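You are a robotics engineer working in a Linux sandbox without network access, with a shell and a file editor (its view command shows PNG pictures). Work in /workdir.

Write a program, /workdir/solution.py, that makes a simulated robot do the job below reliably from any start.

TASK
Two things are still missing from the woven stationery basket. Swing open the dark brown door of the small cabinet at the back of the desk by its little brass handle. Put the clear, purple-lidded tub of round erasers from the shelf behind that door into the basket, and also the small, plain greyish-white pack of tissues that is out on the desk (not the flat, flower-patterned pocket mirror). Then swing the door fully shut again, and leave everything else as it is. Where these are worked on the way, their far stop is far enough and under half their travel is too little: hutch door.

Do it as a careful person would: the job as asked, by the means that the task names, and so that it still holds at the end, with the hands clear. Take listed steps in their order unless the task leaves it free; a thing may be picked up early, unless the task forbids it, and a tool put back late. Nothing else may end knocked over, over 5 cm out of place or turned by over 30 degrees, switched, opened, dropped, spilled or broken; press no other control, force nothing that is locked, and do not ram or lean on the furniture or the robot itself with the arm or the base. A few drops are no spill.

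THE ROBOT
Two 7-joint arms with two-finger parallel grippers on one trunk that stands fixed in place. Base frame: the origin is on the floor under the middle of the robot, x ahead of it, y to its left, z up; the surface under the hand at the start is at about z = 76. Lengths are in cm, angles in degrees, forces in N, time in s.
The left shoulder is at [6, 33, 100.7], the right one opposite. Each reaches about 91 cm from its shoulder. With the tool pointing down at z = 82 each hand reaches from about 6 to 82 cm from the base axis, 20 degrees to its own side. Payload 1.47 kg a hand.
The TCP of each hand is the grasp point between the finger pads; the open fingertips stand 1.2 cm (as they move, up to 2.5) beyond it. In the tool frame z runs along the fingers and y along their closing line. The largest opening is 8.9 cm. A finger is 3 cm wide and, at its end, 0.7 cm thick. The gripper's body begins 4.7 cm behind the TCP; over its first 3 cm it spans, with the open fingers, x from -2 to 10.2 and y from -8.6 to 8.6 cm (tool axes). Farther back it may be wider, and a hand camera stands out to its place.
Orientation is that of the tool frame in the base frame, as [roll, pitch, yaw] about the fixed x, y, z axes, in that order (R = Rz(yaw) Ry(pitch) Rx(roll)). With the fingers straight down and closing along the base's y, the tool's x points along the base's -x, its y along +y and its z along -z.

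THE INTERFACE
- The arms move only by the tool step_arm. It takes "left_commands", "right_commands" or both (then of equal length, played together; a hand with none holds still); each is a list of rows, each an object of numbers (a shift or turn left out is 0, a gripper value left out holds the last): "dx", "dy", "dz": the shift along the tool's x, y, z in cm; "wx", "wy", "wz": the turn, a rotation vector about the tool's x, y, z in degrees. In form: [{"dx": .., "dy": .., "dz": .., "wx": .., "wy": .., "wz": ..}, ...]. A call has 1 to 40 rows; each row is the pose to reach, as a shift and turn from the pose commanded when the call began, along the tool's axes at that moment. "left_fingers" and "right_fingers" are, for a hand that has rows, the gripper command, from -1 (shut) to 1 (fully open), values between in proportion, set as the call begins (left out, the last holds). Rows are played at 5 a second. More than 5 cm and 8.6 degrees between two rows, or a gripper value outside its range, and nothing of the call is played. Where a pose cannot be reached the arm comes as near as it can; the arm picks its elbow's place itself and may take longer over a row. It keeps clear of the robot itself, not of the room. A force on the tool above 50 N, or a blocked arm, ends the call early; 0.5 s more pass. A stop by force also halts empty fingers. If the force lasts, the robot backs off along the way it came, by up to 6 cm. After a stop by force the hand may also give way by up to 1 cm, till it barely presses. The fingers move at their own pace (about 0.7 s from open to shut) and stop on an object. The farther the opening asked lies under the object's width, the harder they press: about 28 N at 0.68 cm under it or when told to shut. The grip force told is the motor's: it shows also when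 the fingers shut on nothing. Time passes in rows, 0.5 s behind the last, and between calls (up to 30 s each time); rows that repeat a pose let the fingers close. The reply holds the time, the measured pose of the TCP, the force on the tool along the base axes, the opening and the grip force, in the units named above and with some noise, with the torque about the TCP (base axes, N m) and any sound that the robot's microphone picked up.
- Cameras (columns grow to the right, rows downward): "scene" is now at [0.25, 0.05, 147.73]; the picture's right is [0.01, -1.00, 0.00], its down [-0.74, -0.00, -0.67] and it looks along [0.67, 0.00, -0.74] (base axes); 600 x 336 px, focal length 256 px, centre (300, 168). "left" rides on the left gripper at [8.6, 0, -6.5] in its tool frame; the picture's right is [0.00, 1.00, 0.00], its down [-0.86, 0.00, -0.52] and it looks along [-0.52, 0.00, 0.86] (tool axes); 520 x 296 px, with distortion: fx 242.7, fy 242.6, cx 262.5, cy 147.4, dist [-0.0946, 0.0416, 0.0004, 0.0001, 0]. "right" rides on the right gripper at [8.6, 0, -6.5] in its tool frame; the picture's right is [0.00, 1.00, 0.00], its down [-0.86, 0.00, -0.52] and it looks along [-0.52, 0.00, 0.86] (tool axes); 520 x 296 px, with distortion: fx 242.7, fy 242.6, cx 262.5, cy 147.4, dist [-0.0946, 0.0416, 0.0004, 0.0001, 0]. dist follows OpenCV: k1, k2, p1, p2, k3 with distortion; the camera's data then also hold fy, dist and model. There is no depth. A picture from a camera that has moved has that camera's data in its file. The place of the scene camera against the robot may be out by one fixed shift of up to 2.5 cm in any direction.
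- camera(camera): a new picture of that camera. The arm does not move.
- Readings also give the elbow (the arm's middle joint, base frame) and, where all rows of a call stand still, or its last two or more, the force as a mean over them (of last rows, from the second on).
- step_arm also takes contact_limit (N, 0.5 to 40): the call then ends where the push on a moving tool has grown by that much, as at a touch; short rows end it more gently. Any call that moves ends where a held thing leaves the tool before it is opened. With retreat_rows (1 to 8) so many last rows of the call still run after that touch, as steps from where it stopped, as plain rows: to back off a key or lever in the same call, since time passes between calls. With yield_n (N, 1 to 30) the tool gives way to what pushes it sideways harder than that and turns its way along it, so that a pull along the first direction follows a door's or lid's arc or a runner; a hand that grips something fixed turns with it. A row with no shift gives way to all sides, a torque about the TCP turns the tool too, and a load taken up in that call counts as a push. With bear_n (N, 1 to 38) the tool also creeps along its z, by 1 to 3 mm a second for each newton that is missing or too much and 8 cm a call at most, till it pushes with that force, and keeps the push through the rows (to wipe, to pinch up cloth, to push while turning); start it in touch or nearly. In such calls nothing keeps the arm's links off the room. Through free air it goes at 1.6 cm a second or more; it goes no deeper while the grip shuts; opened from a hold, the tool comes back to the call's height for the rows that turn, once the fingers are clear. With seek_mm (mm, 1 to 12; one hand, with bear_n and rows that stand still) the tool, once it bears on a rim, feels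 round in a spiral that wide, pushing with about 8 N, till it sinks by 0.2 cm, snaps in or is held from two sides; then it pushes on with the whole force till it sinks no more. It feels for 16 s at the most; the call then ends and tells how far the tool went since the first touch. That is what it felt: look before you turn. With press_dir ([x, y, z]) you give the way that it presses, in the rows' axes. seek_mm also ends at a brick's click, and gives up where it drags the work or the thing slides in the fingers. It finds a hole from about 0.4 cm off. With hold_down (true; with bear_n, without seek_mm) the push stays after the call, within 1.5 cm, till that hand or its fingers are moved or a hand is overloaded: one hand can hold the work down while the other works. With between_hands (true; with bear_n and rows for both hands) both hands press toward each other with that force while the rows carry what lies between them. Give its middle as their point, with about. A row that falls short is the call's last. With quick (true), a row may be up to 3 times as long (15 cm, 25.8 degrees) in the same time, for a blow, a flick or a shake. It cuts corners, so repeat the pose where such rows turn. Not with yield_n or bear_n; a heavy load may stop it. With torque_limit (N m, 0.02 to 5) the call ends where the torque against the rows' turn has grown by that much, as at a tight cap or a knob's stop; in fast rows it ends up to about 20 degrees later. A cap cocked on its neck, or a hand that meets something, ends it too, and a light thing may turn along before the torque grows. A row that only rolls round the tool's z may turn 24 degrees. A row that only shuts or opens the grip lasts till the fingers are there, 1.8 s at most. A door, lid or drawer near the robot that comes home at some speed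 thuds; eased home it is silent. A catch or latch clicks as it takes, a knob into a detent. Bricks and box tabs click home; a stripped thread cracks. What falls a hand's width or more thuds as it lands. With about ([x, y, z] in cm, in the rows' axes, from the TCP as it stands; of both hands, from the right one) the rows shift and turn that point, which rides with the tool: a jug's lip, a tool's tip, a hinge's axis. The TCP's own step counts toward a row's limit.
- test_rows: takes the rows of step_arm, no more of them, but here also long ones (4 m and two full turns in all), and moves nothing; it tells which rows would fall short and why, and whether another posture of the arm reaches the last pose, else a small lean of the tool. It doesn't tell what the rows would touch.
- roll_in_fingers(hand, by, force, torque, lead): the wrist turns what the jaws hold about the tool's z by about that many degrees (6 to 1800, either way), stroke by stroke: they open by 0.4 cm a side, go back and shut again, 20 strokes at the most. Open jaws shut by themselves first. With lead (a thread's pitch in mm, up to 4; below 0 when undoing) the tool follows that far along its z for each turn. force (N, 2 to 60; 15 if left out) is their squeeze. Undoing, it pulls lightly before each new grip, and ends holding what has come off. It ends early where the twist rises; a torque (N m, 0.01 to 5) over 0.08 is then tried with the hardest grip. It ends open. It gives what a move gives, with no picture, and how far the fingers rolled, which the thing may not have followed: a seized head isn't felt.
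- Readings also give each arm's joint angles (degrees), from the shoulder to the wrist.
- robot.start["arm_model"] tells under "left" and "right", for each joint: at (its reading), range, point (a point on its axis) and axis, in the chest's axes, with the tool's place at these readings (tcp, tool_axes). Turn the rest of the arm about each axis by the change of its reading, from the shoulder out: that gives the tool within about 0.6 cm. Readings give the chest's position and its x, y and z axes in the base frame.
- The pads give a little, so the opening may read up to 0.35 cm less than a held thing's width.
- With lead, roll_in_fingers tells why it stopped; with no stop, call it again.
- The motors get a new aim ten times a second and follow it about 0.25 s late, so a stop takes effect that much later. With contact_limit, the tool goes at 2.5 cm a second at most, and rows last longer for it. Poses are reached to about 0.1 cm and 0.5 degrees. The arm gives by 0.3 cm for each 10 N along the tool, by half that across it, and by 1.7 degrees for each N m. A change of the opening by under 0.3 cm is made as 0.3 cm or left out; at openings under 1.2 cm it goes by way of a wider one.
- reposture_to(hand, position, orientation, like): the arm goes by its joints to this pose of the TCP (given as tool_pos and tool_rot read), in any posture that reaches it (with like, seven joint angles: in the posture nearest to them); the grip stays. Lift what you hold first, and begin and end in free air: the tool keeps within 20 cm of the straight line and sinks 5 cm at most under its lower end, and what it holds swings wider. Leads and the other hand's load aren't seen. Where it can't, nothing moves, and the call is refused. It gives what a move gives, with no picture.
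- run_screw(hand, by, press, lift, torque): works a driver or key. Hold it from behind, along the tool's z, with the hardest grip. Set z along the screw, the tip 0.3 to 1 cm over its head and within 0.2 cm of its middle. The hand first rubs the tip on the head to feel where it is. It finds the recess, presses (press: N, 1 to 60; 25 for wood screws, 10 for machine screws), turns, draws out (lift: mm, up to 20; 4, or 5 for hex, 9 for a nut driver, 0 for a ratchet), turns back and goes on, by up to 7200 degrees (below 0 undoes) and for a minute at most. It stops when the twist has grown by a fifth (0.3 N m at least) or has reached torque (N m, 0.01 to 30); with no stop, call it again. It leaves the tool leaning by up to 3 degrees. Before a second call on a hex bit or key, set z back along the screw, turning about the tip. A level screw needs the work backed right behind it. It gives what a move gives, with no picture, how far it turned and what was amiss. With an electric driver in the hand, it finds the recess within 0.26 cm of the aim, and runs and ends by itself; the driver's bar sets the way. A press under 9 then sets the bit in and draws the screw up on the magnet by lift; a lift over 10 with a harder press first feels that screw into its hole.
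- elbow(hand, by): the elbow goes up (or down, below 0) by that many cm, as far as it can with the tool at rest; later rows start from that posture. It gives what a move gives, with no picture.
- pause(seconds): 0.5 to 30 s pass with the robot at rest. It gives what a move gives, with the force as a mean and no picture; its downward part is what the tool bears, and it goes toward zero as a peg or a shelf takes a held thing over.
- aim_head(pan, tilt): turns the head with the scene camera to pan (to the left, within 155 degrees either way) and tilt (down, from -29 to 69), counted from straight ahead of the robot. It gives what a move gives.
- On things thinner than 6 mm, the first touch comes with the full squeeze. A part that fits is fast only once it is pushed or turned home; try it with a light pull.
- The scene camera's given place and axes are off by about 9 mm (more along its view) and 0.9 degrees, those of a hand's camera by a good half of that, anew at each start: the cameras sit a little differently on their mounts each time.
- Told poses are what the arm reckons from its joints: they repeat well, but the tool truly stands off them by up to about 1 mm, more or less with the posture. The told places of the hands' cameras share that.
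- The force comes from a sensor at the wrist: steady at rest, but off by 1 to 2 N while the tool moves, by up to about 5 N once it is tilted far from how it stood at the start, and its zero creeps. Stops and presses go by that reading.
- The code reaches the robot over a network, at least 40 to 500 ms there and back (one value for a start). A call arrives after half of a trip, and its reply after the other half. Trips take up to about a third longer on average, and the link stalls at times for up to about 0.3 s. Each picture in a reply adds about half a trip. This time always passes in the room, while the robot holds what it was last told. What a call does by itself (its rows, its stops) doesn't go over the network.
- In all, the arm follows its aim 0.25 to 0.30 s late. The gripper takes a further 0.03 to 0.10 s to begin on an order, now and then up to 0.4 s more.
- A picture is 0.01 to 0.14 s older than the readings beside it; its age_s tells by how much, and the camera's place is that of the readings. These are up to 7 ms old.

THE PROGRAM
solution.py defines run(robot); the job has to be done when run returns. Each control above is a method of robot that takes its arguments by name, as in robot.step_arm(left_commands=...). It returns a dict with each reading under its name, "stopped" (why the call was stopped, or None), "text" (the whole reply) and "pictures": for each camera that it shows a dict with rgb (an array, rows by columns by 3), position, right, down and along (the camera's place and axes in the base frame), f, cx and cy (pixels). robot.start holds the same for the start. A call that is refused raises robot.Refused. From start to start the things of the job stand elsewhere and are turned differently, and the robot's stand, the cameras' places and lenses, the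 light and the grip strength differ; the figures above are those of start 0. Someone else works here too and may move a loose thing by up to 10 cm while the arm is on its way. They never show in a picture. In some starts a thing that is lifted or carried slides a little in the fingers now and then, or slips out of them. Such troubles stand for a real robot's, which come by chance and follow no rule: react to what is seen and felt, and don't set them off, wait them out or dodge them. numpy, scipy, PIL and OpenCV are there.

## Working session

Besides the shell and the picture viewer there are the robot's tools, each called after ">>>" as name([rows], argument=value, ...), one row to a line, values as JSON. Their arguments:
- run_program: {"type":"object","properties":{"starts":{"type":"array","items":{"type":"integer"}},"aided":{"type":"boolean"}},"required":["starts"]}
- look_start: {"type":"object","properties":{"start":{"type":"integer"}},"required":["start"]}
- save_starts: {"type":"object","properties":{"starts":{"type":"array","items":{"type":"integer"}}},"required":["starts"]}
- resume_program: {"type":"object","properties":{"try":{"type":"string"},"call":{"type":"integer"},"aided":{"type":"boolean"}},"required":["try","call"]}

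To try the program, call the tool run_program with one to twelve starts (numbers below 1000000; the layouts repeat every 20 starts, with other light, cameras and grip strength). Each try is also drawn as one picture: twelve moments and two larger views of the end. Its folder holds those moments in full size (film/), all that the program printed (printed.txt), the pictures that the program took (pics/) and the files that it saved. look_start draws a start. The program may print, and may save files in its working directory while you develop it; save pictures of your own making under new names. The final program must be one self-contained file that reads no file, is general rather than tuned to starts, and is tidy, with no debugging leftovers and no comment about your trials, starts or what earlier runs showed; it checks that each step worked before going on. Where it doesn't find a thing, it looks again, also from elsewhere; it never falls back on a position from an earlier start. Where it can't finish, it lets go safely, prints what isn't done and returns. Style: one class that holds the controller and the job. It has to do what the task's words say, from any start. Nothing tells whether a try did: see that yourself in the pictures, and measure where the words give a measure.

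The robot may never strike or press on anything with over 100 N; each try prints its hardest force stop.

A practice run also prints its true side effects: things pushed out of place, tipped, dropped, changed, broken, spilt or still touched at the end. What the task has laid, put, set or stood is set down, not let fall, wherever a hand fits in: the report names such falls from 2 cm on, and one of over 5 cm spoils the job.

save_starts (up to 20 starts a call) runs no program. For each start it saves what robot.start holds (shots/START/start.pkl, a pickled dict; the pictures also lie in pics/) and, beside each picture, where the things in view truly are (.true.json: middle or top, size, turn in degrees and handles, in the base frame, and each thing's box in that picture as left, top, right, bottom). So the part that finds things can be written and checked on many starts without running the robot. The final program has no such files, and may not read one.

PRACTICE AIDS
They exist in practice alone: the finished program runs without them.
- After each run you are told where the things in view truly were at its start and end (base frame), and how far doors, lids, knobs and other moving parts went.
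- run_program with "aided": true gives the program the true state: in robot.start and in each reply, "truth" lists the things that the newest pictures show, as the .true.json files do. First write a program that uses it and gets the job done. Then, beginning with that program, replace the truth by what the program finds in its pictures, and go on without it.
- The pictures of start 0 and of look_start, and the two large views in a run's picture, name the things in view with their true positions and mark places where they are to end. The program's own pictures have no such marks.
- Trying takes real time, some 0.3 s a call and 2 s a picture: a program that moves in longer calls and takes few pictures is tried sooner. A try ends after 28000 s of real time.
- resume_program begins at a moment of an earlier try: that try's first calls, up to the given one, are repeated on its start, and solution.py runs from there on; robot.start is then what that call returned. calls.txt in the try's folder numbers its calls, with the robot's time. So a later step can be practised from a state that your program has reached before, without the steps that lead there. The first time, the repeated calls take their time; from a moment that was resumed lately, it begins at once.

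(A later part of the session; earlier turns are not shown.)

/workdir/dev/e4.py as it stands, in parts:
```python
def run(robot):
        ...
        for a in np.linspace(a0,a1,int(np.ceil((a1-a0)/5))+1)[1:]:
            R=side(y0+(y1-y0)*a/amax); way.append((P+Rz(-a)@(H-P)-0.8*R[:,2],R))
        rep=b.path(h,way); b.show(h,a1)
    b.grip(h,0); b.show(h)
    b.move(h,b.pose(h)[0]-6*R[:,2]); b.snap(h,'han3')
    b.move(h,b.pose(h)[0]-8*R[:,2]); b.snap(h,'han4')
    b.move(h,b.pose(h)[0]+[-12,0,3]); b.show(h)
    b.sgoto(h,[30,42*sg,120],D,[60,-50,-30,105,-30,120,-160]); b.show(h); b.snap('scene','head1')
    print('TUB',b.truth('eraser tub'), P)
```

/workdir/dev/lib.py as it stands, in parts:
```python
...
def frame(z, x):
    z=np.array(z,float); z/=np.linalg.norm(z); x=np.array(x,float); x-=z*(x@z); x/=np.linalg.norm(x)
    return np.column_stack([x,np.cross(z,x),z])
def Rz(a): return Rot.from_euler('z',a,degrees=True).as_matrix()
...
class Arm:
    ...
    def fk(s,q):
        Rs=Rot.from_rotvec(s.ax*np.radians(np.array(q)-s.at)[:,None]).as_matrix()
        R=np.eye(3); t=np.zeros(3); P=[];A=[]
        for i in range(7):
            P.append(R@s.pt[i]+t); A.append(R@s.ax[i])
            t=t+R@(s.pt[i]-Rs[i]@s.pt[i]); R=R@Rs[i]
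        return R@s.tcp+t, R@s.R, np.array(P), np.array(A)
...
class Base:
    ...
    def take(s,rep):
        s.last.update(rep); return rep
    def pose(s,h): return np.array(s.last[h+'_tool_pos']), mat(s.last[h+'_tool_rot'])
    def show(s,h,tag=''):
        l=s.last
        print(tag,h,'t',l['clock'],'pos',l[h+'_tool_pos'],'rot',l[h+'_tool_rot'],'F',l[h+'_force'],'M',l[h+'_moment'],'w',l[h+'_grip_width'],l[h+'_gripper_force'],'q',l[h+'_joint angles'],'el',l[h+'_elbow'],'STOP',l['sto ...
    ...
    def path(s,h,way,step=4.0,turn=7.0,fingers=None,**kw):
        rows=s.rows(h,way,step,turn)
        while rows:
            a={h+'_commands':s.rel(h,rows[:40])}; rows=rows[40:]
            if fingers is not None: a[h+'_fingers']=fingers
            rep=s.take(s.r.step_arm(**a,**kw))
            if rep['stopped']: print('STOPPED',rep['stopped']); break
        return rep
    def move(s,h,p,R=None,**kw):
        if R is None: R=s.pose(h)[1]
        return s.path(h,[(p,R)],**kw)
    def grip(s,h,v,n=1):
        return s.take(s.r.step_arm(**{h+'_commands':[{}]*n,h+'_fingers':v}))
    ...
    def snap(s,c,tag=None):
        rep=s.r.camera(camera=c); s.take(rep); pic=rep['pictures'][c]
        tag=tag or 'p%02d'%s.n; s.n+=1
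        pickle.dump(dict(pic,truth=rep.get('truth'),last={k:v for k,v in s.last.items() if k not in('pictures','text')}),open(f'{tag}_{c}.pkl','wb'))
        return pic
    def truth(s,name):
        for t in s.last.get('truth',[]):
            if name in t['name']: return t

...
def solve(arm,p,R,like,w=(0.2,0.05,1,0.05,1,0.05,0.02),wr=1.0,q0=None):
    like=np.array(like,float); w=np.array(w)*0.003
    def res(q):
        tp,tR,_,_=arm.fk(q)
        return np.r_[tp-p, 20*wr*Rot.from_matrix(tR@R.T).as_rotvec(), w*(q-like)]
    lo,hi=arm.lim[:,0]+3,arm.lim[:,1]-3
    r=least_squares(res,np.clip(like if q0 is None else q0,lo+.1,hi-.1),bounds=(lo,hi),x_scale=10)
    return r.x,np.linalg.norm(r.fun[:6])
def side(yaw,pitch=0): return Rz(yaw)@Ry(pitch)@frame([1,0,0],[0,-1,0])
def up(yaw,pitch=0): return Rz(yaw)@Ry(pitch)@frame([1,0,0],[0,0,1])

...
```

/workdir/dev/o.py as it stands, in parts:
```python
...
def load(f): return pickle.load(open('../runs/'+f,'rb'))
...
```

View /workdir/pics/a.png

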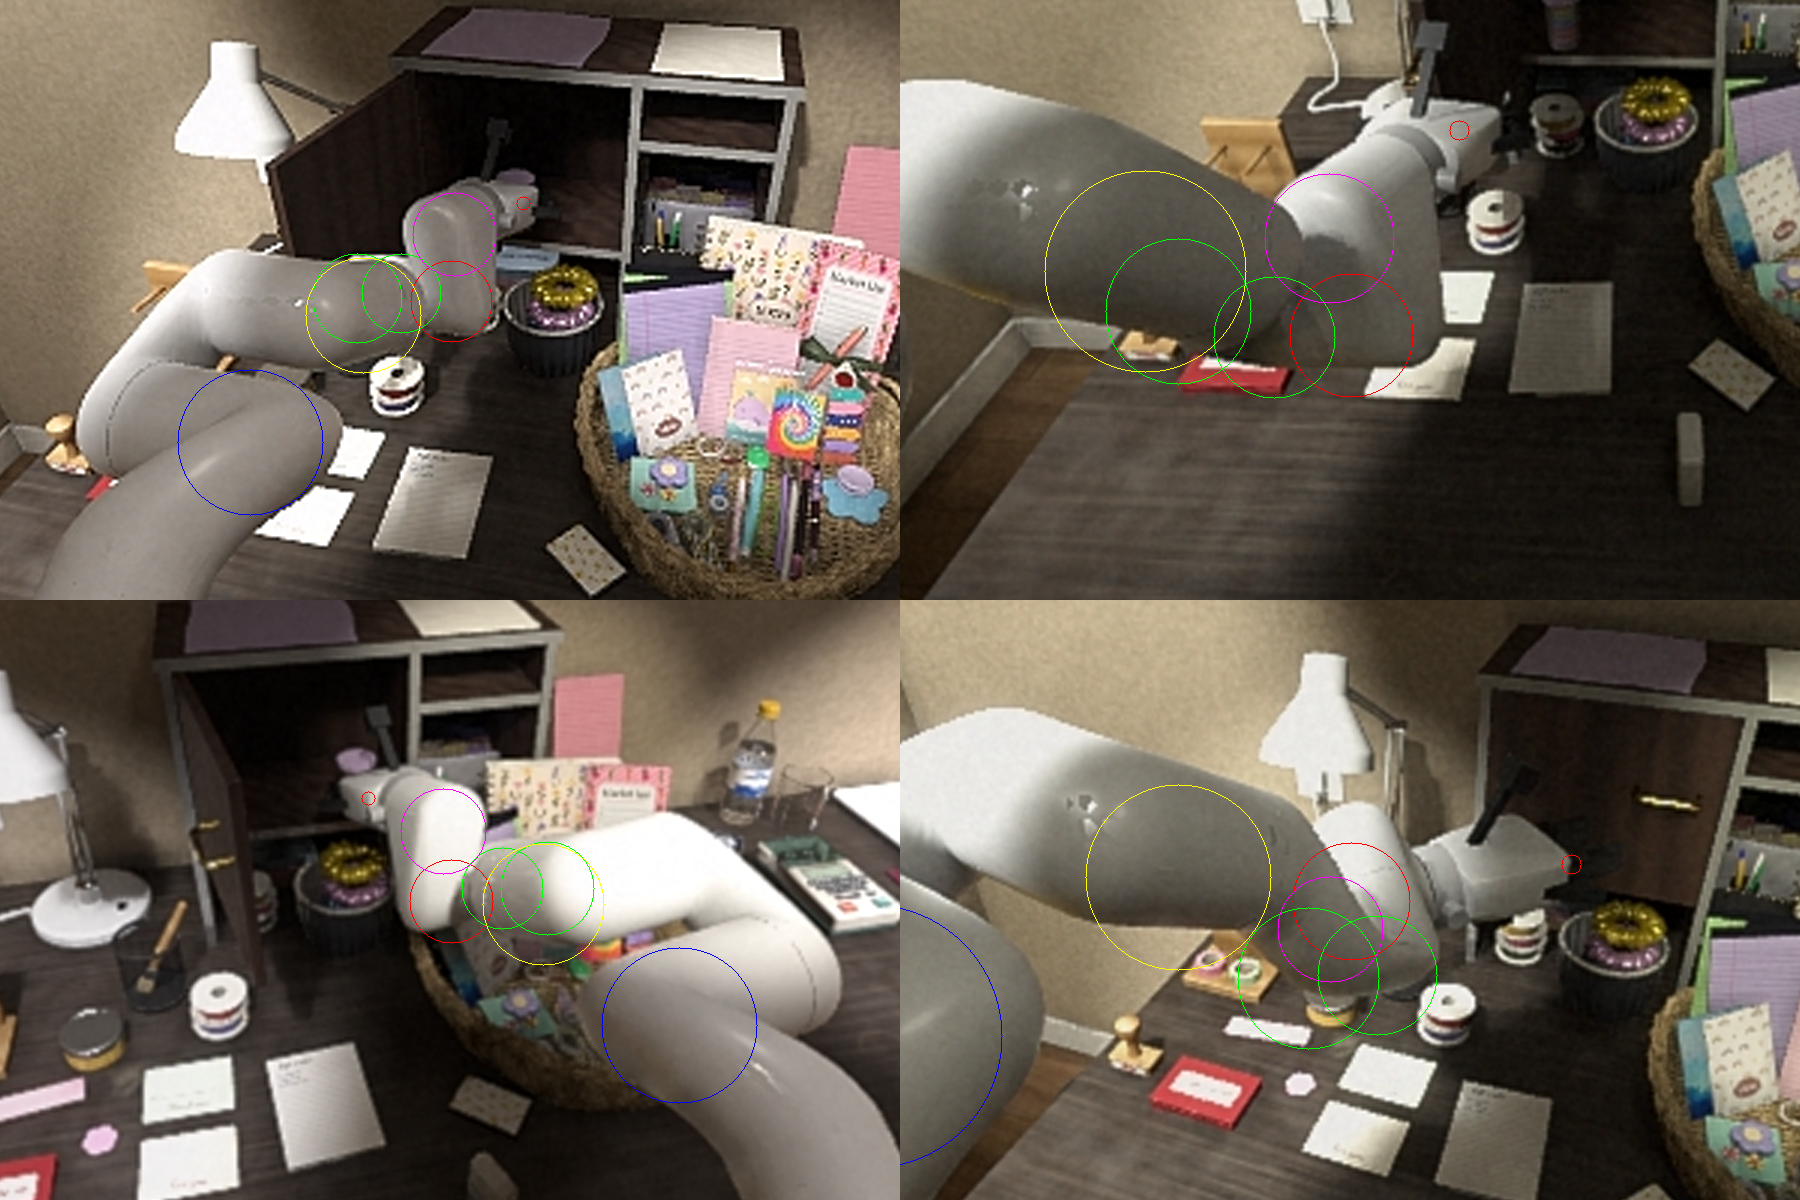

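```bash
cd /workdir && cat > dev/plan1.py <<'E'
import sys; sys.path.insert(0,'dev')
from lib import *
dy={**{k:5 for k in(5,14,15,18)},**{k:0 for k in(0,3,4,6,7,8,10,11,13,17)},19:-5,1:-10,2:-10,12:-10,9:-30,16:-30}
ty={0:-12.8,1:-7.2,2:-9.9,3:-14.7,4:-13.5,5:-12,6:-8.5,7:-9.3,8:-5.4,9:-21.5,10:-12.7,12:-10.7,13:-8.9,14:-21.5,15:-13.6,16:-21,17:-5.9,18:-23,19:-12.5}
st=pickle.load(open('shots/0/start.pkl','rb')); arms={h:Arm(st['arm_model'][h],np.array(st['chest position'])) for h in('left','right')}
def outline(w):
    prof=[(2.2,w/2+.7,1.5),(1.3,w/2+1.45,1.5),(-2.3,w/2+1.6,1.5),(-5.2,7.5,1.5),(-7,7.5,1.5),(-9,5.3,3.75),(-17,5.3,3.75)]
    pts=[]
    for a,b in zip(prof,prof[1:]):
        for t in np.linspace(0,1,6):
            z,y,x=np.array(a)*(1-t)+np.array(b)*t
            pts+=[(sx*x,sy*y,z) for sx in(-1,1) for sy in(-1,1)]
    pts+=[(10.2,sy*2.2,z) for sy in(-1,1) for z in(-5,-8)]
    return np.array(pts)
def sd(P,o,u,lo,hi):
    v=np.array([-u[1],u[0]]); q=np.stack([(P[:,:2]-o)@u,(P[:,:2]-o)@v],1)
    d=np.maximum(lo-q,q-hi); return np.linalg.norm(np.maximum(d,0),axis=1)+np.minimum(d.max(1),0)
def clear(P,o,ang):
    u=np.array([1.,0]); c=np.minimum(sd(P,o,u,np.array([0,0]),np.array([25,1.4])),sd(P,o,u,np.array([0,-28.8]),np.array([25,-27.5])))
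    return np.minimum(c,sd(P,o,Rz(-ang)[:2,0],np.array([0,-27.4]),np.array([1.5,0])))
for n in (8,17,1,2,12,6,18,14,9,16,19,3):
    o=np.array([88.9,34.8+dy[n]]); T=np.array([94,o[1]+ty[n],97.8]); h='left' if dy[n]>-20 else 'right'; sg=1 if h=='left' else -1
    ang=98 if h=='left' else 86
    print('start',n,'tub',T[1],ty[n])
    for pitch in (20,25):
        s=''
        for yaw in range(-30,31,5):
            R=up(yaw,pitch); hd=Rz(yaw)[:,0]; p=T-1.2*hd
            c=min(clear(p-k*hd+outline(5.7)@R.T,o,ang).min() for k in (0,2,4,8))
            q,e=solve(arms[h],p,R,[0,50,0,70,0,-20,0])
            _,_,P,A=arms[h].fk(q); back=A[4]*np.sign(A[4]@(P[3]-P[4]))
            S=np.array([P[4],P[4]+sg*6*A[5],P[4]+sg*5*A[5]+10*back,P[4]+20*back,p-24.7*R[:,2]])
            ca=clear(S,o,ang).min()-4.6
            s+=f' {yaw:3d}:{c:4.1f}/{ca:4.1f}/{q[3]:2.0f}' if e<.1 and c>-.3 else ''
        print('  p',pitch,s)
E
python3 dev/plan1.py
```

```text
start 8 tub 29.4 -5.4
  p 20   25:-0.1/ 3.6/53  30: 0.7/ 5.8/46
  p 25   25:-0.3/ 3.0/49  30: 0.5/ 5.0/42
start 17 tub 28.9 -5.9
  p 20   25: 0.4/ 4.1/52  30: 1.2/ 6.3/45
  p 25   25: 0.2/ 3.5/49  30: 1.0/ 5.5/41
start 1 tub 17.599999999999998 -7.2
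  p 20   15: 0.2/ 1.0/46  20: 0.9/ 3.3/38
  p 25   15: 0.1/ 0.5/41  20: 0.8/ 2.6/29
start 2 tub 14.899999999999997 -9.9
  p 20   -5: 0.4/-4.0/51   0: 0.9/-2.8/51   5: 1.5/-1.0/49  10: 2.2/ 1.3/45  15: 2.9/ 3.7/38
  p 25   -5: 0.4/-3.9/50   0: 0.9/-2.7/48   5: 1.5/-1.0/45  10: 2.1/ 1.0/40  15: 2.8/ 3.2/30
start 12 tub 14.099999999999998 -10.7
  p 20  -10: 0.3/-4.0/50  -5: 1.2/-3.4/50   0: 1.7/-2.1/49   5: 2.3/-0.2/47  10: 3.0/ 2.1/43  15: 3.7/ 4.5/35
  p 25  -10: 0.3/-4.0/49  -5: 1.2/-3.2/48   0: 1.7/-2.0/46   5: 2.3/-0.2/43  10: 2.9/ 1.8/38  15: 3.5/ 3.9/22
start 6 tub 26.299999999999997 -8.5
  p 20    5: 0.2/-1.0/61  10: 0.8/ 0.3/60  15: 1.5/ 2.1/58  20: 2.2/ 4.4/54  25: 3.0/ 6.8/49  30: 3.7/ 8.9/40
  p 25    5: 0.1/-1.2/59  10: 0.7/ 0.1/58  15: 1.4/ 1.9/55  20: 2.1/ 3.9/51  25: 2.8/ 6.0/45  30: 3.5/ 8.1/34
start 18 tub 16.799999999999997 -23
  p 20  -30: 0.5/ 6.8/50 -25: 0.4/ 7.0/52 -20: 0.3/ 7.4/54 -15: 0.2/ 8.2/54 -10:-0.2/ 8.9/54
  p 25  -30: 0.5/ 6.5/46 -25: 0.3/ 7.1/50 -20: 0.2/ 7.7/52 -15:-0.0/ 8.5/53
start 14 tub 18.299999999999997 -21.5
  p 20  -30: 2.0/ 5.3/51 -25: 1.9/ 5.9/54 -20: 1.8/ 6.2/55 -15: 1.4/ 7.0/56 -10: 0.7/ 7.7/56  -5: 0.1/ 8.3/56   0:-0.3/ 9.2/55
  p 25  -30: 2.0/ 5.4/47 -25: 1.8/ 6.0/51 -20: 1.7/ 6.6/53 -15: 1.2/ 7.4/54 -10: 0.6/ 7.7/55  -5: 0.1/ 8.3/54
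start 9 tub -16.700000000000003 -21.5
  p 20  -20: 1.8/ 5.8/34 -15: 1.4/ 7.8/44 -10: 0.7/ 9.8/49  -5: 0.1/11.9/52   0:-0.3/14.0/53
  p 25  -20: 1.7/ 6.1/22 -15: 1.2/ 8.0/39 -10: 0.6/10.0/45  -5: 0.1/12.0/49
start 16 tub -16.200000000000003 -21
  p 20  -20: 2.3/ 5.3/31 -15: 1.8/ 7.3/42 -10: 1.2/ 9.3/48  -5: 0.5/11.4/51   0:-0.1/13.5/53
  p 25  -15: 1.6/ 7.5/37 -10: 0.9/ 9.5/44  -5: 0.2/11.5/48
start 19 tub 17.299999999999997 -12.5
  p 20  -15: 0.7/-1.8/55 -10: 2.1/-1.4/55  -5: 3.0/-0.8/55   0: 3.5/ 0.1/54   5: 4.1/ 1.7/53  10: 4.8/ 3.9/50  15: 5.4/ 6.2/45  20: 4.9/ 8.5/37
  p 25  -15: 0.8/-1.6/53 -10: 2.1/-1.4/53  -5: 3.0/-0.8/53   0: 3.5/ 0.2/52   5: 4.0/ 1.7/50  10: 4.7/ 3.6/46  15: 5.3/ 5.7/40  20: 4.9/ 7.9/26
start 3 tub 20.099999999999998 -14.7
  p 20  -20: 1.6/ 0.1/57 -15: 2.9/ 0.7/57 -10: 4.3/ 1.4/57  -5: 5.2/ 2.0/57   0: 5.3/ 2.9/57   5: 4.8/ 4.1/56  10: 4.2/ 6.0/54  15: 3.5/ 8.4/51  20: 2.8/10.7/45  25: 1.9/12.6/34
  p 25  -20: 1.6/ 0.5/55 -15: 2.9/ 1.2/56 -10: 4.3/ 1.5/56  -5: 5.2/ 1.9/56   0: 5.3/ 2.8/56   5: 4.8/ 4.1/54  10: 4.2/ 5.9/51  15: 3.5/ 7.9/47  20: 2.8/10.1/40  25: 1.9/11.9/22
```

```bash
mkdir -p /workdir/dev/parts && cd /workdir && cat > dev/e6.py <<'E'

SH={'left':np.array([6,33,100.7]),'right':np.array([6,-33,100.7])}
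SG={'left':1,'right':-1}
def down(a): return Rz(a)@frame([0,0,-1],[1,0,0])
def bear(h,p): return np.degrees(np.arctan2(p[1]-SH[h][1],p[0]-SH[h][0]))
def outline(w):
    prof=[(2.2,w/2+.7,1.5),(1.3,w/2+1.45,1.5),(-2.3,w/2+1.6,1.5),(-5.2,7.5,1.5),(-7,7.5,1.5),(-9,5.3,3.75),(-17,5.3,3.75)]
    pts=[]
    for a,b in zip(prof,prof[1:]):
        for t in np.linspace(0,1,6):
            z,y,x=np.array(a)*(1-t)+np.array(b)*t
            pts+=[(sx*x,sy*y,z) for sx in(-1,1) for sy in(-1,1)]
    pts+=[(10.2,sy*2.2,z) for sy in(-1,1) for z in(-5,-8)]
    return np.array(pts)
def sd(P,o,u,lo,hi):
    v=np.array([-u[1],u[0]]); q=np.stack([(P[:,:2]-o)@u,(P[:,:2]-o)@v],1)
    d=np.maximum(lo-q,q-hi); return np.linalg.norm(np.maximum(d,0),axis=1)+np.minimum(d.max(1),0)
def clear(P,o,ang):
    u=np.array([1.,0]); c=np.minimum(sd(P,o,u,np.array([0,0]),np.array([25,1.4])),sd(P,o,u,np.array([0,-28.8]),np.array([25,-27.5])))
    return np.minimum(c,sd(P,o,Rz(-ang)[:2,0],np.array([0,-27.4]),np.array([1.5,0])))
def spheres(arm,sg,q):
    p,R,P,A=arm.fk(q); back=A[4]*np.sign(A[4]@(P[3]-P[4]))
    return np.array([P[4],P[4]+sg*6*A[5],P[4]+sg*5*A[5]+10*back,P[4]+20*back,p-24.7*R[:,2]])
def W(w): return w/4.45-1
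def run(robot):
    b=Base(robot)
    T=lambda n:[t for t in robot.start['truth'] if n in t['name']][0]
    t=T('hutch'); K=np.array(T('tissue')['centre']); B=np.array(T('basket')['centre'])
    def dlike(h,spin): return [0,0,0,100,0,100,-SG[h]*spin]
    def todown(h,p,a,**k):
        spin=(a-bear(h,p)+180)%360-180
        b.sgoto(h,p,down(a),dlike(h,spin),**k)
    def park(h):
        p=[28,46*SG[h],116]; todown(h,p,bear(h,p)-90*SG[h])
    print(b.q('left'),b.q('right'))
    park('right'); park('left'); b.show('left','park'); b.show('right','park')
    b.take(robot.aim_head(pan=0,tilt=40)); b.snap('scene','head0')
    H=np.array(t['handles'][0]); P=np.array(t['pivot']); P[2]=H[2]
    h='left' if H[1]+8>0 else 'right'; sg=SG[h]
    amax=97 if h=='left' else 85
    y0=bear(h,H)-10; y1=-(amax-52)
    like=[0,0,0,120,160*sg,40,90*sg]
    R=side(y0)
    b.sgoto(h,H-26*R[:,2],R,like); b.show(h,'pre')
    b.move(h,H-6*R[:,2],R,fingers=0.0)
    b.move(h,H-0.8*R[:,2],R,step=1.5)
    b.grip(h,-1); b.show(h)
    def swing(stops):
        for a0,a1 in zip(stops,stops[1:]):
            way=[]; z=b.pose(h)[0][2]+0.012*b.last[h+'_force'][2]
            for a in np.linspace(a0,a1,int(np.ceil(abs(a1-a0)/(5 if abs(a1-a0)>10 else .7)))+1)[1:]:
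                R=side(y0+(y1-y0)*a/amax); p=P+Rz(-a)@(H-P)-0.8*R[:,2]; p[2]=z; way.append((p,R))
            rep=b.path(h,way); b.show(h,a1); print(rep['text'][-200:] if 'sound' in rep['text'].lower() or 'click' in rep['text'] else '')
    swing((0,4,30,65,amax))
    b.grip(h,0); R=b.pose(h)[1]
    b.move(h,b.pose(h)[0]-14*R[:,2])
    b.move(h,b.pose(h)[0]+[-12,0,3]); b.show(h); qback=b.q(h)
    park(h); b.snap('scene','head1')
    o=P[:2]; ang=amax+1
    # tub
    edge=P+Rz(-ang)@[1.5,-27.4,0]
    ys=min(edge[1]-17,P[1]-14)
    stage=np.array([50,ys,104.])
    tl=[0,20,0,110,0,-25,0]
    b.sgoto(h,stage-[6,0,-4],up(0,25),tl); b.show(h,'stage')
    b.move(h,[62,ys-2,104],up(5,5)); b.snap(h,'tub0')
    b.move(h,[72,ys,102],up(10,5)); b.snap(h,'tub1')
    U=np.array(b.truth('eraser tub')['centre']); U[2]=97.8
    best=None
    for pitch in (25,20):
        for yaw in range(-35,41,5):
            R=up(yaw,pitch); hd=Rz(yaw)[:,0]; p=U-1.2*hd
            c=min(clear(p-k*hd+outline(5.7)@R.T,o,ang).min() for k in (0,2,4,8))
            if c<-.5: continue
            q,e=solve(b.arm[h],p,R,[0,50,0,70,0,-20,0])
            if e>.1 or q[3]<33: continue
            ca=clear(spheres(b.arm[h],sg,q),o,ang).min()-4.6
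            s=min(c,ca-1,2.5)+.3*(pitch==25)-.005*abs(yaw-bear(h,U))
            if best is None or s>best[0]: best=(s,yaw,pitch,c,ca)
    print('PLAN',best,U); _,yaw,pitch,_,_=best
    R=up(yaw,pitch); hd=Rz(yaw)[:,0]; p=U-1.2*hd
    lift=np.array([0,0,1.2])
    mid=p-20*hd+[0,0,5]; mid[1]=min(mid[1],ys+4)
    b.move(h,mid,R,fingers=W(5.7)); b.show(h,'mid'); b.snap(h,'tub2')
    b.move(h,p-9*hd+lift,R); b.show(h,'pre'); b.snap(h,'tub3')
    b.move(h,p-5*hd,R); b.snap(h,'tub4'); print(b.truth('eraser tub'))
    b.move(h,p,R,step=.4,contact_limit=6); b.show(h,'at')
    b.grip(h,W(4.0)); b.show(h,'grip')
    b.move(h,p+lift,R,step=.5); b.show(h,'lift')
    b.path(h,[(p-9*hd+lift,R)],step=1.5); b.snap(h,'held0'); print(b.truth('eraser tub'))
    b.path(h,[(mid,R),(stage,up(0,pitch))],step=3,turn=5); b.show(h,'out')
    # spot
    b.snap('scene','head2'); K=np.array(b.truth('tissue')['centre']) if b.truth('tissue') else K
    cand=[]
    for x in range(26,47,4):
        for y in range(-50,30,5):
            S=np.array([x,y,80.5])
            if not 30<np.linalg.norm((S-SH['right'])[:2])<62: continue
            for ya in range(-90,91,15):
                d=Rz(ya)[:,0]; line=S-np.arange(0,30,2)[:,None]*d
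                c=min(np.linalg.norm((line-K)[:,:2],axis=1).min()-3, np.linalg.norm((line-B)[:,:2],axis=1).min()-20.5)
                wr=S-26*d; r=np.linalg.norm((wr-SH[h])[:2])
                if c<11 or wr[0]<14 or not 22<r<50: continue
                off=(ya-bear(h,wr)+180)%360-180
                cand.append((min(c,14)-.03*abs(off)-.1*abs(r-33)+.1*min(x,34),x,y,ya))
    cand.sort(reverse=True)
    for s,x,y,ya in cand[:30]:
        q,e=solve(b.arm[h],np.array([x,y,80.5]),up(ya,pitch),[0,30,0,120,0,-55,0])
        if e<.1: break
    print('SPOT',s,x,y,ya,np.round(q),K,spheres(b.arm[h],sg,q)[:,2])
    S=np.array([x,y,80.5]); R=up(ya,pitch); d=Rz(ya)[:,0]
    b.move(h,S+[0,0,20],R,step=3,turn=5); b.show(h,'over')
    b.move(h,S+[0,0,2.5],step=2); b.show(h,'low')
    b.move(h,S-[0,0,1],R,step=.15,contact_limit=4); b.show(h,'down')
    b.grip(h,W(6.5)); b.snap(h,'set0'); print(b.truth('eraser tub'))
    p=b.pose(h)[0]
    b.path(h,[(p-7*R[:,2],R),(p-7*d+[0,0,24],R)],step=3); b.show(h,'left it')
    park(h); b.show(h,'park')
    b.snap('scene','head3')
    r='right'
    def pick(name,a,top,wopen,wshut):
        O=np.array(b.truth(name)['centre'])
        todown(r,[O[0],O[1],104],a,fingers=W(wopen)); b.snap(r,name[:3]+'A'); b.show(r,'over')
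        b.move(r,[O[0],O[1],top+7],down(a)); b.snap(r,name[:3]+'B'); O=np.array(b.truth(name)['centre']); print(b.truth(name))
        b.move(r,[O[0],O[1],top+4],down(a))
        b.move(r,[O[0],O[1],top-1.4],down(a),step=.5,contact_limit=6); b.show(r,'at')
        b.grip(r,W(wshut)); b.show(r,'grip')
        b.move(r,[O[0],O[1],100],down(a),step=2); b.snap(r,name[:3]+'H'); b.show(r,'up');print(b.truth(name))
    def put(name,p,a,z,wopen):
        todown(r,[p[0],p[1],100],a); b.show(r,'above'); b.snap(r,name[:3]+'P')
        b.move(r,[p[0],p[1],z+3],down(a),step=2); b.show(r,'low')
        b.move(r,[p[0],p[1],z-1],down(a),step=.15,contact_limit=4); b.show(r,'down %.1f'%z)
        b.grip(r,W(wopen)); b.show(r,'open')
        b.move(r,[p[0],p[1],z+5],down(a),step=1); b.snap(r,name[:3]+'Q')
        b.move(r,[p[0],p[1],102],down(a),step=3); b.snap(r,name[:3]+'R'); print(b.truth(name))
    pt=B+[-6,-11.2,0]; pp=B+[-1.5,-13,0]
    def best_a(p,opts):
        return [a for a in opts if abs((a-bear(r,p)+180)%360-180)<166][0]
    a=best_a(pt,[240,230,220])
    pick('eraser tub',bear(r,S)+(a-bear(r,pt)+180)%360-180,83.7,8.9,4.4); put('eraser tub',pt,a,76.9+6.3,5.9)
    b.move(r,b.pose(r)[0]+[-15,0,4]); park(r); b.snap('scene','head4')
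    tk=b.truth('tissue'); a=tk['yaw']+90
    if abs((a-bear(r,K)+180)%360-180)>160: a+=180
    pick('tissue',a,83.5,8.9,4.7); put('tissue',pp,best_a(pp,[160,170,180,190]),77.5+6.1,6.0)
    b.move(r,b.pose(r)[0]+[-15,0,4]); park(r); b.snap('scene','head5')
    b.sweep(h,qback,fingers=0.); b.snap(h,'back0'); td=b.truth('hutch'); now=td['now']; print('door',now)
    R=side(y0+(y1-y0)*now/amax); G=P+Rz(-now)@(H-P)
    b.move(h,G-14*R[:,2],R); b.move(h,G-5*R[:,2],R); b.move(h,G-.8*R[:,2],R,step=1.5); b.grip(h,-1); b.show(h)
    swing((now,65,30,6,1,0,-.5))
    b.grip(h,0); R=b.pose(h)[1]; b.move(h,b.pose(h)[0]-26*R[:,2]); park(h); b.snap('scene','head6'); print(b.truth('hutch'))
    print(' '*3000)
E
cat dev/lib.py dev/e6.py > solution.py
```

```text
(no output)
```

>>> run_program(starts=[3], aided=true)

```text
start 3: the program crashed; ended at 132 s after 59 calls; force stops 0; side effects: eraser tub/cap is still touched; picture: runs/010_start3/film.png
truly, at the start (base frame, cm): hutch door middle [89.6, 21.1, 104.5], turned to 0.0 degrees (shut 0.0, open 100.0); woven basket middle [68.3, -10.5, 80.9], turned -90.0 degrees; mini tissue pack middle [30.9, 11.7, 79.7], turned -103.0 degrees
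truly, at the end (base frame, cm): hutch door middle [75.3, 36.3, 104.5], turned to 98.9 degrees (shut 0.0, open 100.0); eraser tub middle [60.6, -20.9, 92.9], turned -160.0 degrees; woven basket middle [68.3, -10.5, 80.9], turned -90.0 degrees; mini tissue pack middle [30.9, 11.7, 79.7], turned -103.0 degrees; round yellow eraser middle [60.5, -20.6, 94.6], turned -144.0 degrees; eraser tub lid middle [60.5, -20.9, 96.7], turned -160.0 degrees; round teal eraser middle [60.5, -20.6, 93.5], turned -145.0 degrees; round purple eraser middle [60.6, -20.6, 92.4], turned -147.0 degrees; round orange eraser middle [60.6, -20.7, 91.3], turned -150.0 degrees; round pink eraser middle [60.7, -20.7, 90.2], turned -153.0 degrees; black twin marker middle [63.6, -17.6, 77.5], turned 83.0 degrees; white pencil middle [62.5, -16.3, 77.4], turned 83.0 degrees; long marker cap middle [57.1, -16.8, 77.5], turned 83.0 degrees; beaded pen middle [65.5, -19.2, 77.5], turned 85.0 degrees; lilac crystal pen middle [60.5, -15.2, 77.4], turned 85.0 degrees; tomato gift tag middle [78.4, -21.6, 87.0], turned to -0.0 degrees (shut -40.0, open 40.0)
truly, parts that move: hutch door turns from 0 (shut) to 100 (open) degrees: 0 at the start, 0 to 98.9 on the way, 98.9 at the end; blue pocket notebook cover turns from 0 (shut) to 175 (open) degrees: -0 at the start, -0 to -0 on the way, -0 at the end; rainbow pocket notebook cover turns from 0 (shut) to 175 (open) degrees: -0 at the start, -0 to -0 on the way, -0 at the end; ink pad lid turns from 0 (shut) to 178 (open) degrees: -0 at the start, -0 to -0 on the way, -0 at the end; grey floral bag clip lever turns from 0 (shut) to 20 (open) degrees: -0 at the start, -0 to -0 on the way, -0 at the end; lemon print bag clip lever turns from 0 (shut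) to 20 (open) degrees: -0 at the start, -0 to -0 on the way, -0 at the end; correction tape supply reel turns from 0 (shut) to 360 (open) degrees: -0 at the start, -0 to -0 on the way, -0 at the end; tomato gift tag turns from -40 (shut) to 40 (open) degrees: -0 at the start, -0 to -0 on the way, -0 at the end
at right t 113.8 pos [34.52, -21.37, 82.32] rot [-179.9, 0.1, -106.4] F [0.2, 0.0, 0.1] M [0.0, 0.04, 0.0] w 8.88 0.1 q [105.6, -97.1, -76.2, 152.7, -81.1, 102.5, -175.3] el [18.69, -59.81, 98.3] STOP None
grip right t 115.8 pos [34.52, -21.35, 82.35] rot [-179.9, 0.2, -106.4] F [0.3, 0.1, 0.2] M [-0.01, 0.04, 0.0] w 4.93 16.7 q [105.5, -97.0, -76.2, 152.7, -81.0, 102.4, -175.2] el [18.69, -59.81, 98.41] STOP None
up right t 118.4 pos [34.48, -21.22, 99.98] rot [-179.6, -0.3, -106.9] F [0.1, -0.1, -0.9] M [0.01, 0.02, -0.01] w 4.93 17.2 q [116.3, -83.9, -48.8, 135.0, -54.6, 113.2, -172.2] el [22.3, -57.01, 107.21] STOP None
{'name': 'eraser tub', 'centre': [34.5, -21.1, 97.3], 'size': [4.8, 4.7, 7.2], 'yaw': -137.0, 'tilt': 1, 'foot_top_z': [93.6, 100.9]}
IK err 5.29773149907754
posture off [ -35.   88.  124.   90.  -90.  122. -172.] [ -44.5   68.2  105.3   91.2  -69.3  101.5 -175.2] None
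above right t 127.4 pos [60.03, -20.46, 99.53] rot [-178.2, 2.3, -132.8] F [0.3, -0.2, -0.9] M [0.01, 0.04, -0.01] w 4.93 15.9 q [-44.5, 68.2, 105.3, 91.2, -69.3, 101.5, -175.2] el [28.6, -48.1, 112.9] STOP None
low right t 128.9 pos [60.5, -20.73, 96.58] rot [-178.6, 1.5, -130.0] F [0.2, 0.3, -0.8] M [-0.04, 0.04, 0.0] w 4.93 16.6 q [-36.8, 89.7, 120.5, 91.8, -90.3, 119.0, -175.3] el [32.22, -46.89, 103.48] STOP None
Traceback (most recent call last):
  File "solution.py", line 282, in run
    pick('eraser tub',bear(r,S)+(a-bear(r,pt)+180)%360-180,83.7,8.9,4.4); put('eraser tub',pt,a,76.9+6.3,5.9)
                                                                          ~~~^^^^^^^^^^^^^^^^^^^^^^^^^^^^^^^^
  File "solution.py", line 274, in put
    b.move(r,[p[0],p[1],z-1],down(a),step=.15,contact_limit=4); b.show(r,'down %.1f'%z)
    ~~~~~~^^^^^^^^^^^^^^^^^^^^^^^^^^^^^^^^^^^^^^^^^^^^^^^^^^^^
  File "solution.py", line 76, in move
    return s.path(h,[(p,R)],**kw)
           ~~~~~~^^^^^^^^^^^^^^^^
  File "solution.py", line 71, in path
    rep=s.take(s.r.step_arm(**a,**kw))
               ~~~~~~~~~~~~^^^^^^^^^^
Refused: row 1 steps farther than a row can; nothing moved
```

```bash
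cd /workdir && cut -c1-260 runs/010_start3/printed.txt | head -70
```

```text
[  74.3  -22.2  -30.3   80.3  -12.3  118.4 -139.8] [  37.8   -8.5    7.6   76.2    1.2  112.3 -134.3]
posture off [-28. -39.  -1. 118.  -1. 101. -89.] [ -1.9 -41.4 -15.5 118.1 -10.4 102.1 -75.1] None
posture off [-28. -39.  -1. 118.  -1. 101. -89.] [ 24.1 -48.3 -26.7 117.  -20.6 107.2 -60. ] None
park left t 9.5 pos [27.97, 45.97, 115.95] rot [179.9, 0.1, -59.4] F [-0.1, -0.2, 0.0] M [0.03, -0.01, 0.0] w 8.88 0.1 q [24.1, -48.3, -26.7, 117.0, -20.6, 107.2, -60.0] el [-10.21, 42.8, 123.71] STOP None
park right t 9.5 pos [27.98, -45.97, 116.01] rot [-180.0, 0.1, 59.4] F [0.1, 0.0, 0.1] M [0.0, 0.02, 0.0] w 8.88 0.0 q [-1.8, -41.4, -15.4, 118.0, -10.4, 102.2, -75.1] el [-9.6, -33.9, 126.02] STOP None
posture off [  3.  -7.   0. 138. 150.  45. 112.] [ 24.7  -7.5 -21.2 137.4 150.1  43.6 110.1] None
pre left t 22.8 pos [62.33, 23.94, 106.99] rot [-89.9, -0.3, -113.8] F [-0.6, -0.2, 0.0] M [0.01, 0.01, 0.07] w 8.88 0.0 q [24.7, -7.5, -21.2, 137.4, 150.1, 43.6, 110.1] el [7.7, 34.29, 130.4] STOP None
 left t 27.5 pos [85.37, 13.87, 107.07] rot [-89.8, -0.1, -113.7] F [0.1, -0.5, 1.6] M [-0.1, -0.11, 0.09] w 0.8 27.9 q [25.6, 39.4, -18.8, 76.6, 154.3, 29.9, 124.9] el [26.99, 24.8, 120.2] STOP None
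4 left t 29.4 pos [83.93, 14.09, 107.08] rot [-89.9, -0.2, -114.6] F [1.6, -0.4, 2.9] M [-0.04, -0.03, -0.13] w 0.8 27.8 q [25.6, 36.0, -18.3, 81.7, 153.4, 31.9, 124.2] el [25.9, 25.29, 121.52] STOP None

30 left t 31.3 pos [75.04, 18.03, 107.11] rot [-90.1, -0.2, -120.7] F [0.1, -1.8, 0.9] M [-0.04, -0.05, -0.26] w 0.77 27.9 q [24.5, 18.2, -19.5, 108.4, 143.4, 44.4, 124.6] el [19.3, 28.79, 127.0] STOP None

65 left t 33.5 pos [67.53, 28.71, 107.1] rot [-90.3, 0.1, -127.9] F [-4.8, -3.2, 0.3] M [0.01, -0.09, -0.15] w 0.77 27.3 q [14.5, 7.1, -25.5, 124.2, 121.1, 61.4, 132.5] el [14.58, 33.1, 129.19] STOP None

97 left t 35.7 pos [67.39, 41.03, 107.1] rot [-90.0, -0.1, -135.2] F [-6.4, -0.5, -0.5] M [-0.07, -0.21, -0.36] w 0.8 27.9 q [2.3, 20.1, -34.9, 111.9, 107.4, 86.1, 142.3] el [20.2, 35.4, 126.7] STOP None

 left t 41.4 pos [45.68, 50.66, 110.05] rot [-90.0, -0.1, -134.4] F [-0.3, -0.3, -0.5] M [-0.04, -0.03, 0.08] w 4.45 0.0 q [-12.1, -3.7, -46.6, 131.2, 79.7, 98.4, 141.0] el [6.9, 37.09, 130.2] STOP None
posture off [-28. -39.  -1. 118.  -1. 101. -89.] [ 22.9 -48.1 -26.2 117.  -20.2 106.8 -61. ] None
posture off [ -6. -55.  30. 169.  -9.  -0.  36.] [ -5.8 -54.4  26.5 168.5 -20.9  -0.3  44.5] None
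stage left t 55.4 pos [43.93, 20.2, 107.9] rot [179.9, -65.0, 0.0] F [-0.3, -0.5, -0.6] M [0.04, -0.09, 0.06] w 4.45 0.1 q [-5.8, -54.4, 26.5, 168.5, -20.9, -0.3, 44.5] el [-14.69, 28.59, 121.57] STOP None
PLAN (np.float64(2.7333017882342596), 5, 25, np.float64(4.807191246409213), np.float64(4.111561743806682)) [94.  20.1 97.8]
mid left t 61.2 pos [72.87, 18.17, 102.92] rot [179.7, -65.4, 5.5] F [-0.3, 0.0, -0.8] M [0.02, -0.12, 0.01] w 5.73 0.0 q [-107.1, -37.5, 108.9, 117.0, -20.2, -15.5, 56.1] el [16.39, 16.1, 122.9] STOP None
pre left t 62.9 pos [83.87, 19.19, 98.93] rot [180.0, -65.0, 4.7] F [0.0, -0.9, -0.2] M [0.07, -0.04, 0.1] w 5.73 0.0 q [-138.3, -47.8, 134.1, 89.5, -22.1, -10.5, 55.6] el [26.5, 19.69, 117.71] STOP None
{'name': 'eraser tub', 'centre': [94.0, 20.1, 97.0], 'size': [4.8, 4.7, 7.2], 'yaw': -90.0, 'tilt': 0, 'foot_top_z': [93.3, 100.6]}
at left t 68.0 pos [92.71, 20.07, 97.85] rot [-179.9, -64.8, 4.8] F [-0.1, 0.1, -0.3] M [0.01, -0.05, -0.01] w 5.73 0.1 q [-159.9, -62.7, 154.8, 53.8, -19.9, 4.1, 45.2] el [33.3, 25.4, 109.91] STOP None
grip left t 69.9 pos [92.76, 19.98, 97.81] rot [179.9, -64.8, 5.4] F [0.3, -0.2, -0.2] M [-0.01, -0.03, 0.01] w 4.51 16.3 q [-159.6, -63.1, 154.2, 53.3, -19.6, 4.7, 45.7] el [33.29, 25.31, 109.8] STOP None
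lift left t 71.3 pos [92.76, 20.02, 98.97] rot [179.8, -65.3, 5.0] F [-0.2, -0.2, -1.0] M [0.02, -0.04, 0.03] w 4.51 16.8 q [-160.0, -62.0, 155.1, 53.6, -19.5, 4.6, 44.5] el [33.2, 25.5, 110.29] STOP None
{'name': 'eraser tub', 'centre': [85.1, 19.2, 98.2], 'size': [4.8, 4.7, 7.2], 'yaw': -91.0, 'tilt': 0, 'foot_top_z': [94.6, 101.8]}
out left t 76.7 pos [49.99, 19.98, 103.89] rot [-179.6, -65.2, -0.2] F [-0.3, 0.0, -0.7] M [0.01, 0.0, 0.0] w 4.51 17.1 q [-35.3, -42.2, 48.2, 162.5, -26.2, -19.5, 53.9] el [-5.69, 19.89, 124.79] STOP None
SPOT 16.223133613020266 34 -20 -45 [ 75.  46.  -0. 127.  32. -59.  -4.] [30.9 11.7 79.7] [ 84.05972053  83.7107936   93.69910083 103.92002603  90.93831502]
over left t 80.9 pos [34.07, -20.08, 100.63] rot [179.7, -65.1, -44.7] F [-0.4, -0.1, -1.1] M [-0.02, -0.04, 0.04] w 4.51 17.0 q [-38.4, -40.9, 90.6, 136.0, -26.2, -25.1, 64.4] el [-5.8, 16.99, 122.81] STOP None
low left t 83.5 pos [33.9, -19.89, 82.95] rot [179.7, -65.1, -44.7] F [-0.7, -0.1, -0.2] M [0.06, 0.01, 0.07] w 4.51 17.1 q [-52.2, -71.0, 112.9, 134.8, -4.3, -43.3, 73.0] el [-7.61, 7.6, 108.3] STOP None
STOPPED stopped in row 21 (left hand): the force on the tool changed by as much as was asked; the commanded pose now lies on the row's line, as far along as the tool got
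down left t 88.3 pos [33.97, -20.03, 80.41] rot [179.7, -65.1, -44.8] F [-0.6, -0.1, 0.4] M [-0.01, -0.04, 0.03] w 4.51 16.8 q [-52.3, -77.3, 113.6, 132.9, -3.3, -44.2, 77.9] el [-7.91, 7.12, 105.07] STOP stopped in row 21 (left hand): the force on the tool ch
{'name': 'eraser tub lid', 'centre': [34.9, -20.9, 83.4], 'size': [5.0, 5.0, 0.4], 'yaw': -141.0, 'tilt': 0, 'foot_top_z': [83.2, 83.6]}
left it left t 90.9 pos [32.27, -18.34, 81.54] rot [179.7, -65.1, -44.8] F [-0.4, -0.5, 0.0] M [0.04, -0.02, 0.08] w 6.53 0.1 q [-48.0, -75.1, 112.6, 138.3, -3.2, -44.9, 77.4] el [-9.7, 8.31, 106.3] STOP None
posture off [-28. -39.  -1. 118.  -1. 101. -89.] [ -5.2 -40.8 -13.5 117.6  -9.1 102.2 -76.7] None
park left t 97.4 pos [27.95, 45.86, 116.31] rot [-179.9, 0.1, -59.3] F [-0.3, -0.2, 0.5] M [0.03, -0.02, 0.01] w 6.53 0.0 q [-5.2, -40.8, -13.5, 117.6, -9.1, 102.2, -76.7] el [-9.29, 32.81, 126.19] STOP None
over right t 107.7 pos [34.47, -21.35, 104.01] rot [179.9, -0.2, -106.3] F [0.2, -0.2, 0.1] M [0.03, 0.03, 0.0] w 8.88 0.0 q [122.9, -84.4, -43.7, 128.1, -52.7, 120.5, -169.7] el [24.68, -55.2, 107.29] STOP None
{'name': 'eraser tub', 'centre': [34.5, -21.3, 79.6], 'size': [4.8, 4.7, 7.2], 'yaw': -137.0, 'tilt': 0, 'foot_top_z': [76.0, 83.2]}
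at right t 113.8 pos [34.52, -21.37, 82.32] rot [-179.9, 0.1, -106.4] F [0.2, 0.0, 0.1] M [0.0, 0.04, 0.0] w 8.88 0.1 q [105.6, -97.1, -76.2, 152.7, -81.1, 102.5, -175.3] el [18.69, -59.81, 98.3] STOP None
grip right t 115.8 pos [34.52, -21.35, 82.35] rot [-179.9, 0.2, -106.4] F [0.3, 0.1, 0.2] M [-0.01, 0.04, 0.0] w 4.93 16.7 q [105.5, -97.0, -76.2, 152.7, -81.0, 102.4, -175.2] el [18.69, -59.81, 98.41] STOP None
up right t 118.4 pos [34.48, -21.22, 99.98] rot [-179.6, -0.3, -106.9] F [0.1, -0.1, -0.9] M [0.01, 0.02, -0.01] w 4.93 17.2 q [116.3, -83.9, -48.8, 135.0, -54.6, 113.2, -172.2] el [22.3, -57.01, 107.21] STOP None
{'name': 'eraser tub', 'centre': [34.5, -21.1, 97.3], 'size': [4.8, 4.7, 7.2], 'yaw': -137.0, 'tilt': 1, 'foot_top_z': [93.6, 100.9]}
IK err 5.29773149907754
posture off [ -35.   88.  124.   90.  -90.  122. -172.] [ -44.5   68.2  105.3   91.2  -69.3  101.5 -175.2] None
above right t 127.4 pos [60.03, -20.46, 99.53] rot [-178.2, 2.3, -132.8] F [0.3, -0.2, -0.9] M [0.01, 0.04, -0.01] w 4.93 15.9 q [-44.5, 68.2, 105.3, 91.2, -69.3, 101.5, -175.2] el [28.6, -48.1, 112.9] STOP None
low right t 128.9 pos [60.5, -20.73, 96.58] rot [-178.6, 1.5, -130.0] F [0.2, 0.3, -0.8] M [-0.04, 0.04, 0.0] w 4.93 16.6 q [-36.8, 89.7, 120.5, 91.8, -90.3, 119.0, -175.3] el [32.22, -46.89, 103.48] STOP None
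Traceback (most recent call last):
  File "solution.py", line 282, in run
    pick('eraser tub',bear(r,S)+(a-bear(r,pt)+180)%360-180,83.7,8.9,4.4); put('eraser tub',pt,a,76.9+6.3,5.9)
                                                                          ~~~^^^^^^^^^^^^^^^^^^^^^^^^^^^^^^^^
  File "solution.py", line 274, in put
    b.move(r,[p[0],p[1],z-1],down(a),step=.15,contact_limit=4); b.show(r,'down %.1f'%z)
    ~~~~~~^^^^^^^^^^^^^^^^^^^^^^^^^^^^^^^^^^^^^^^^^^^^^^^^^^^^
  File "solution.py", line 76, in move
    return s.path(h,[(p,R)],**kw)
           ~~~~~~^^^^^^^^^^^^^^^^
  File "solution.py", line 71, in path
    rep=s.take(s.r.step_arm(**a,**kw))
               ~~~~~~~~~~~~^^^^^^^^^^
```

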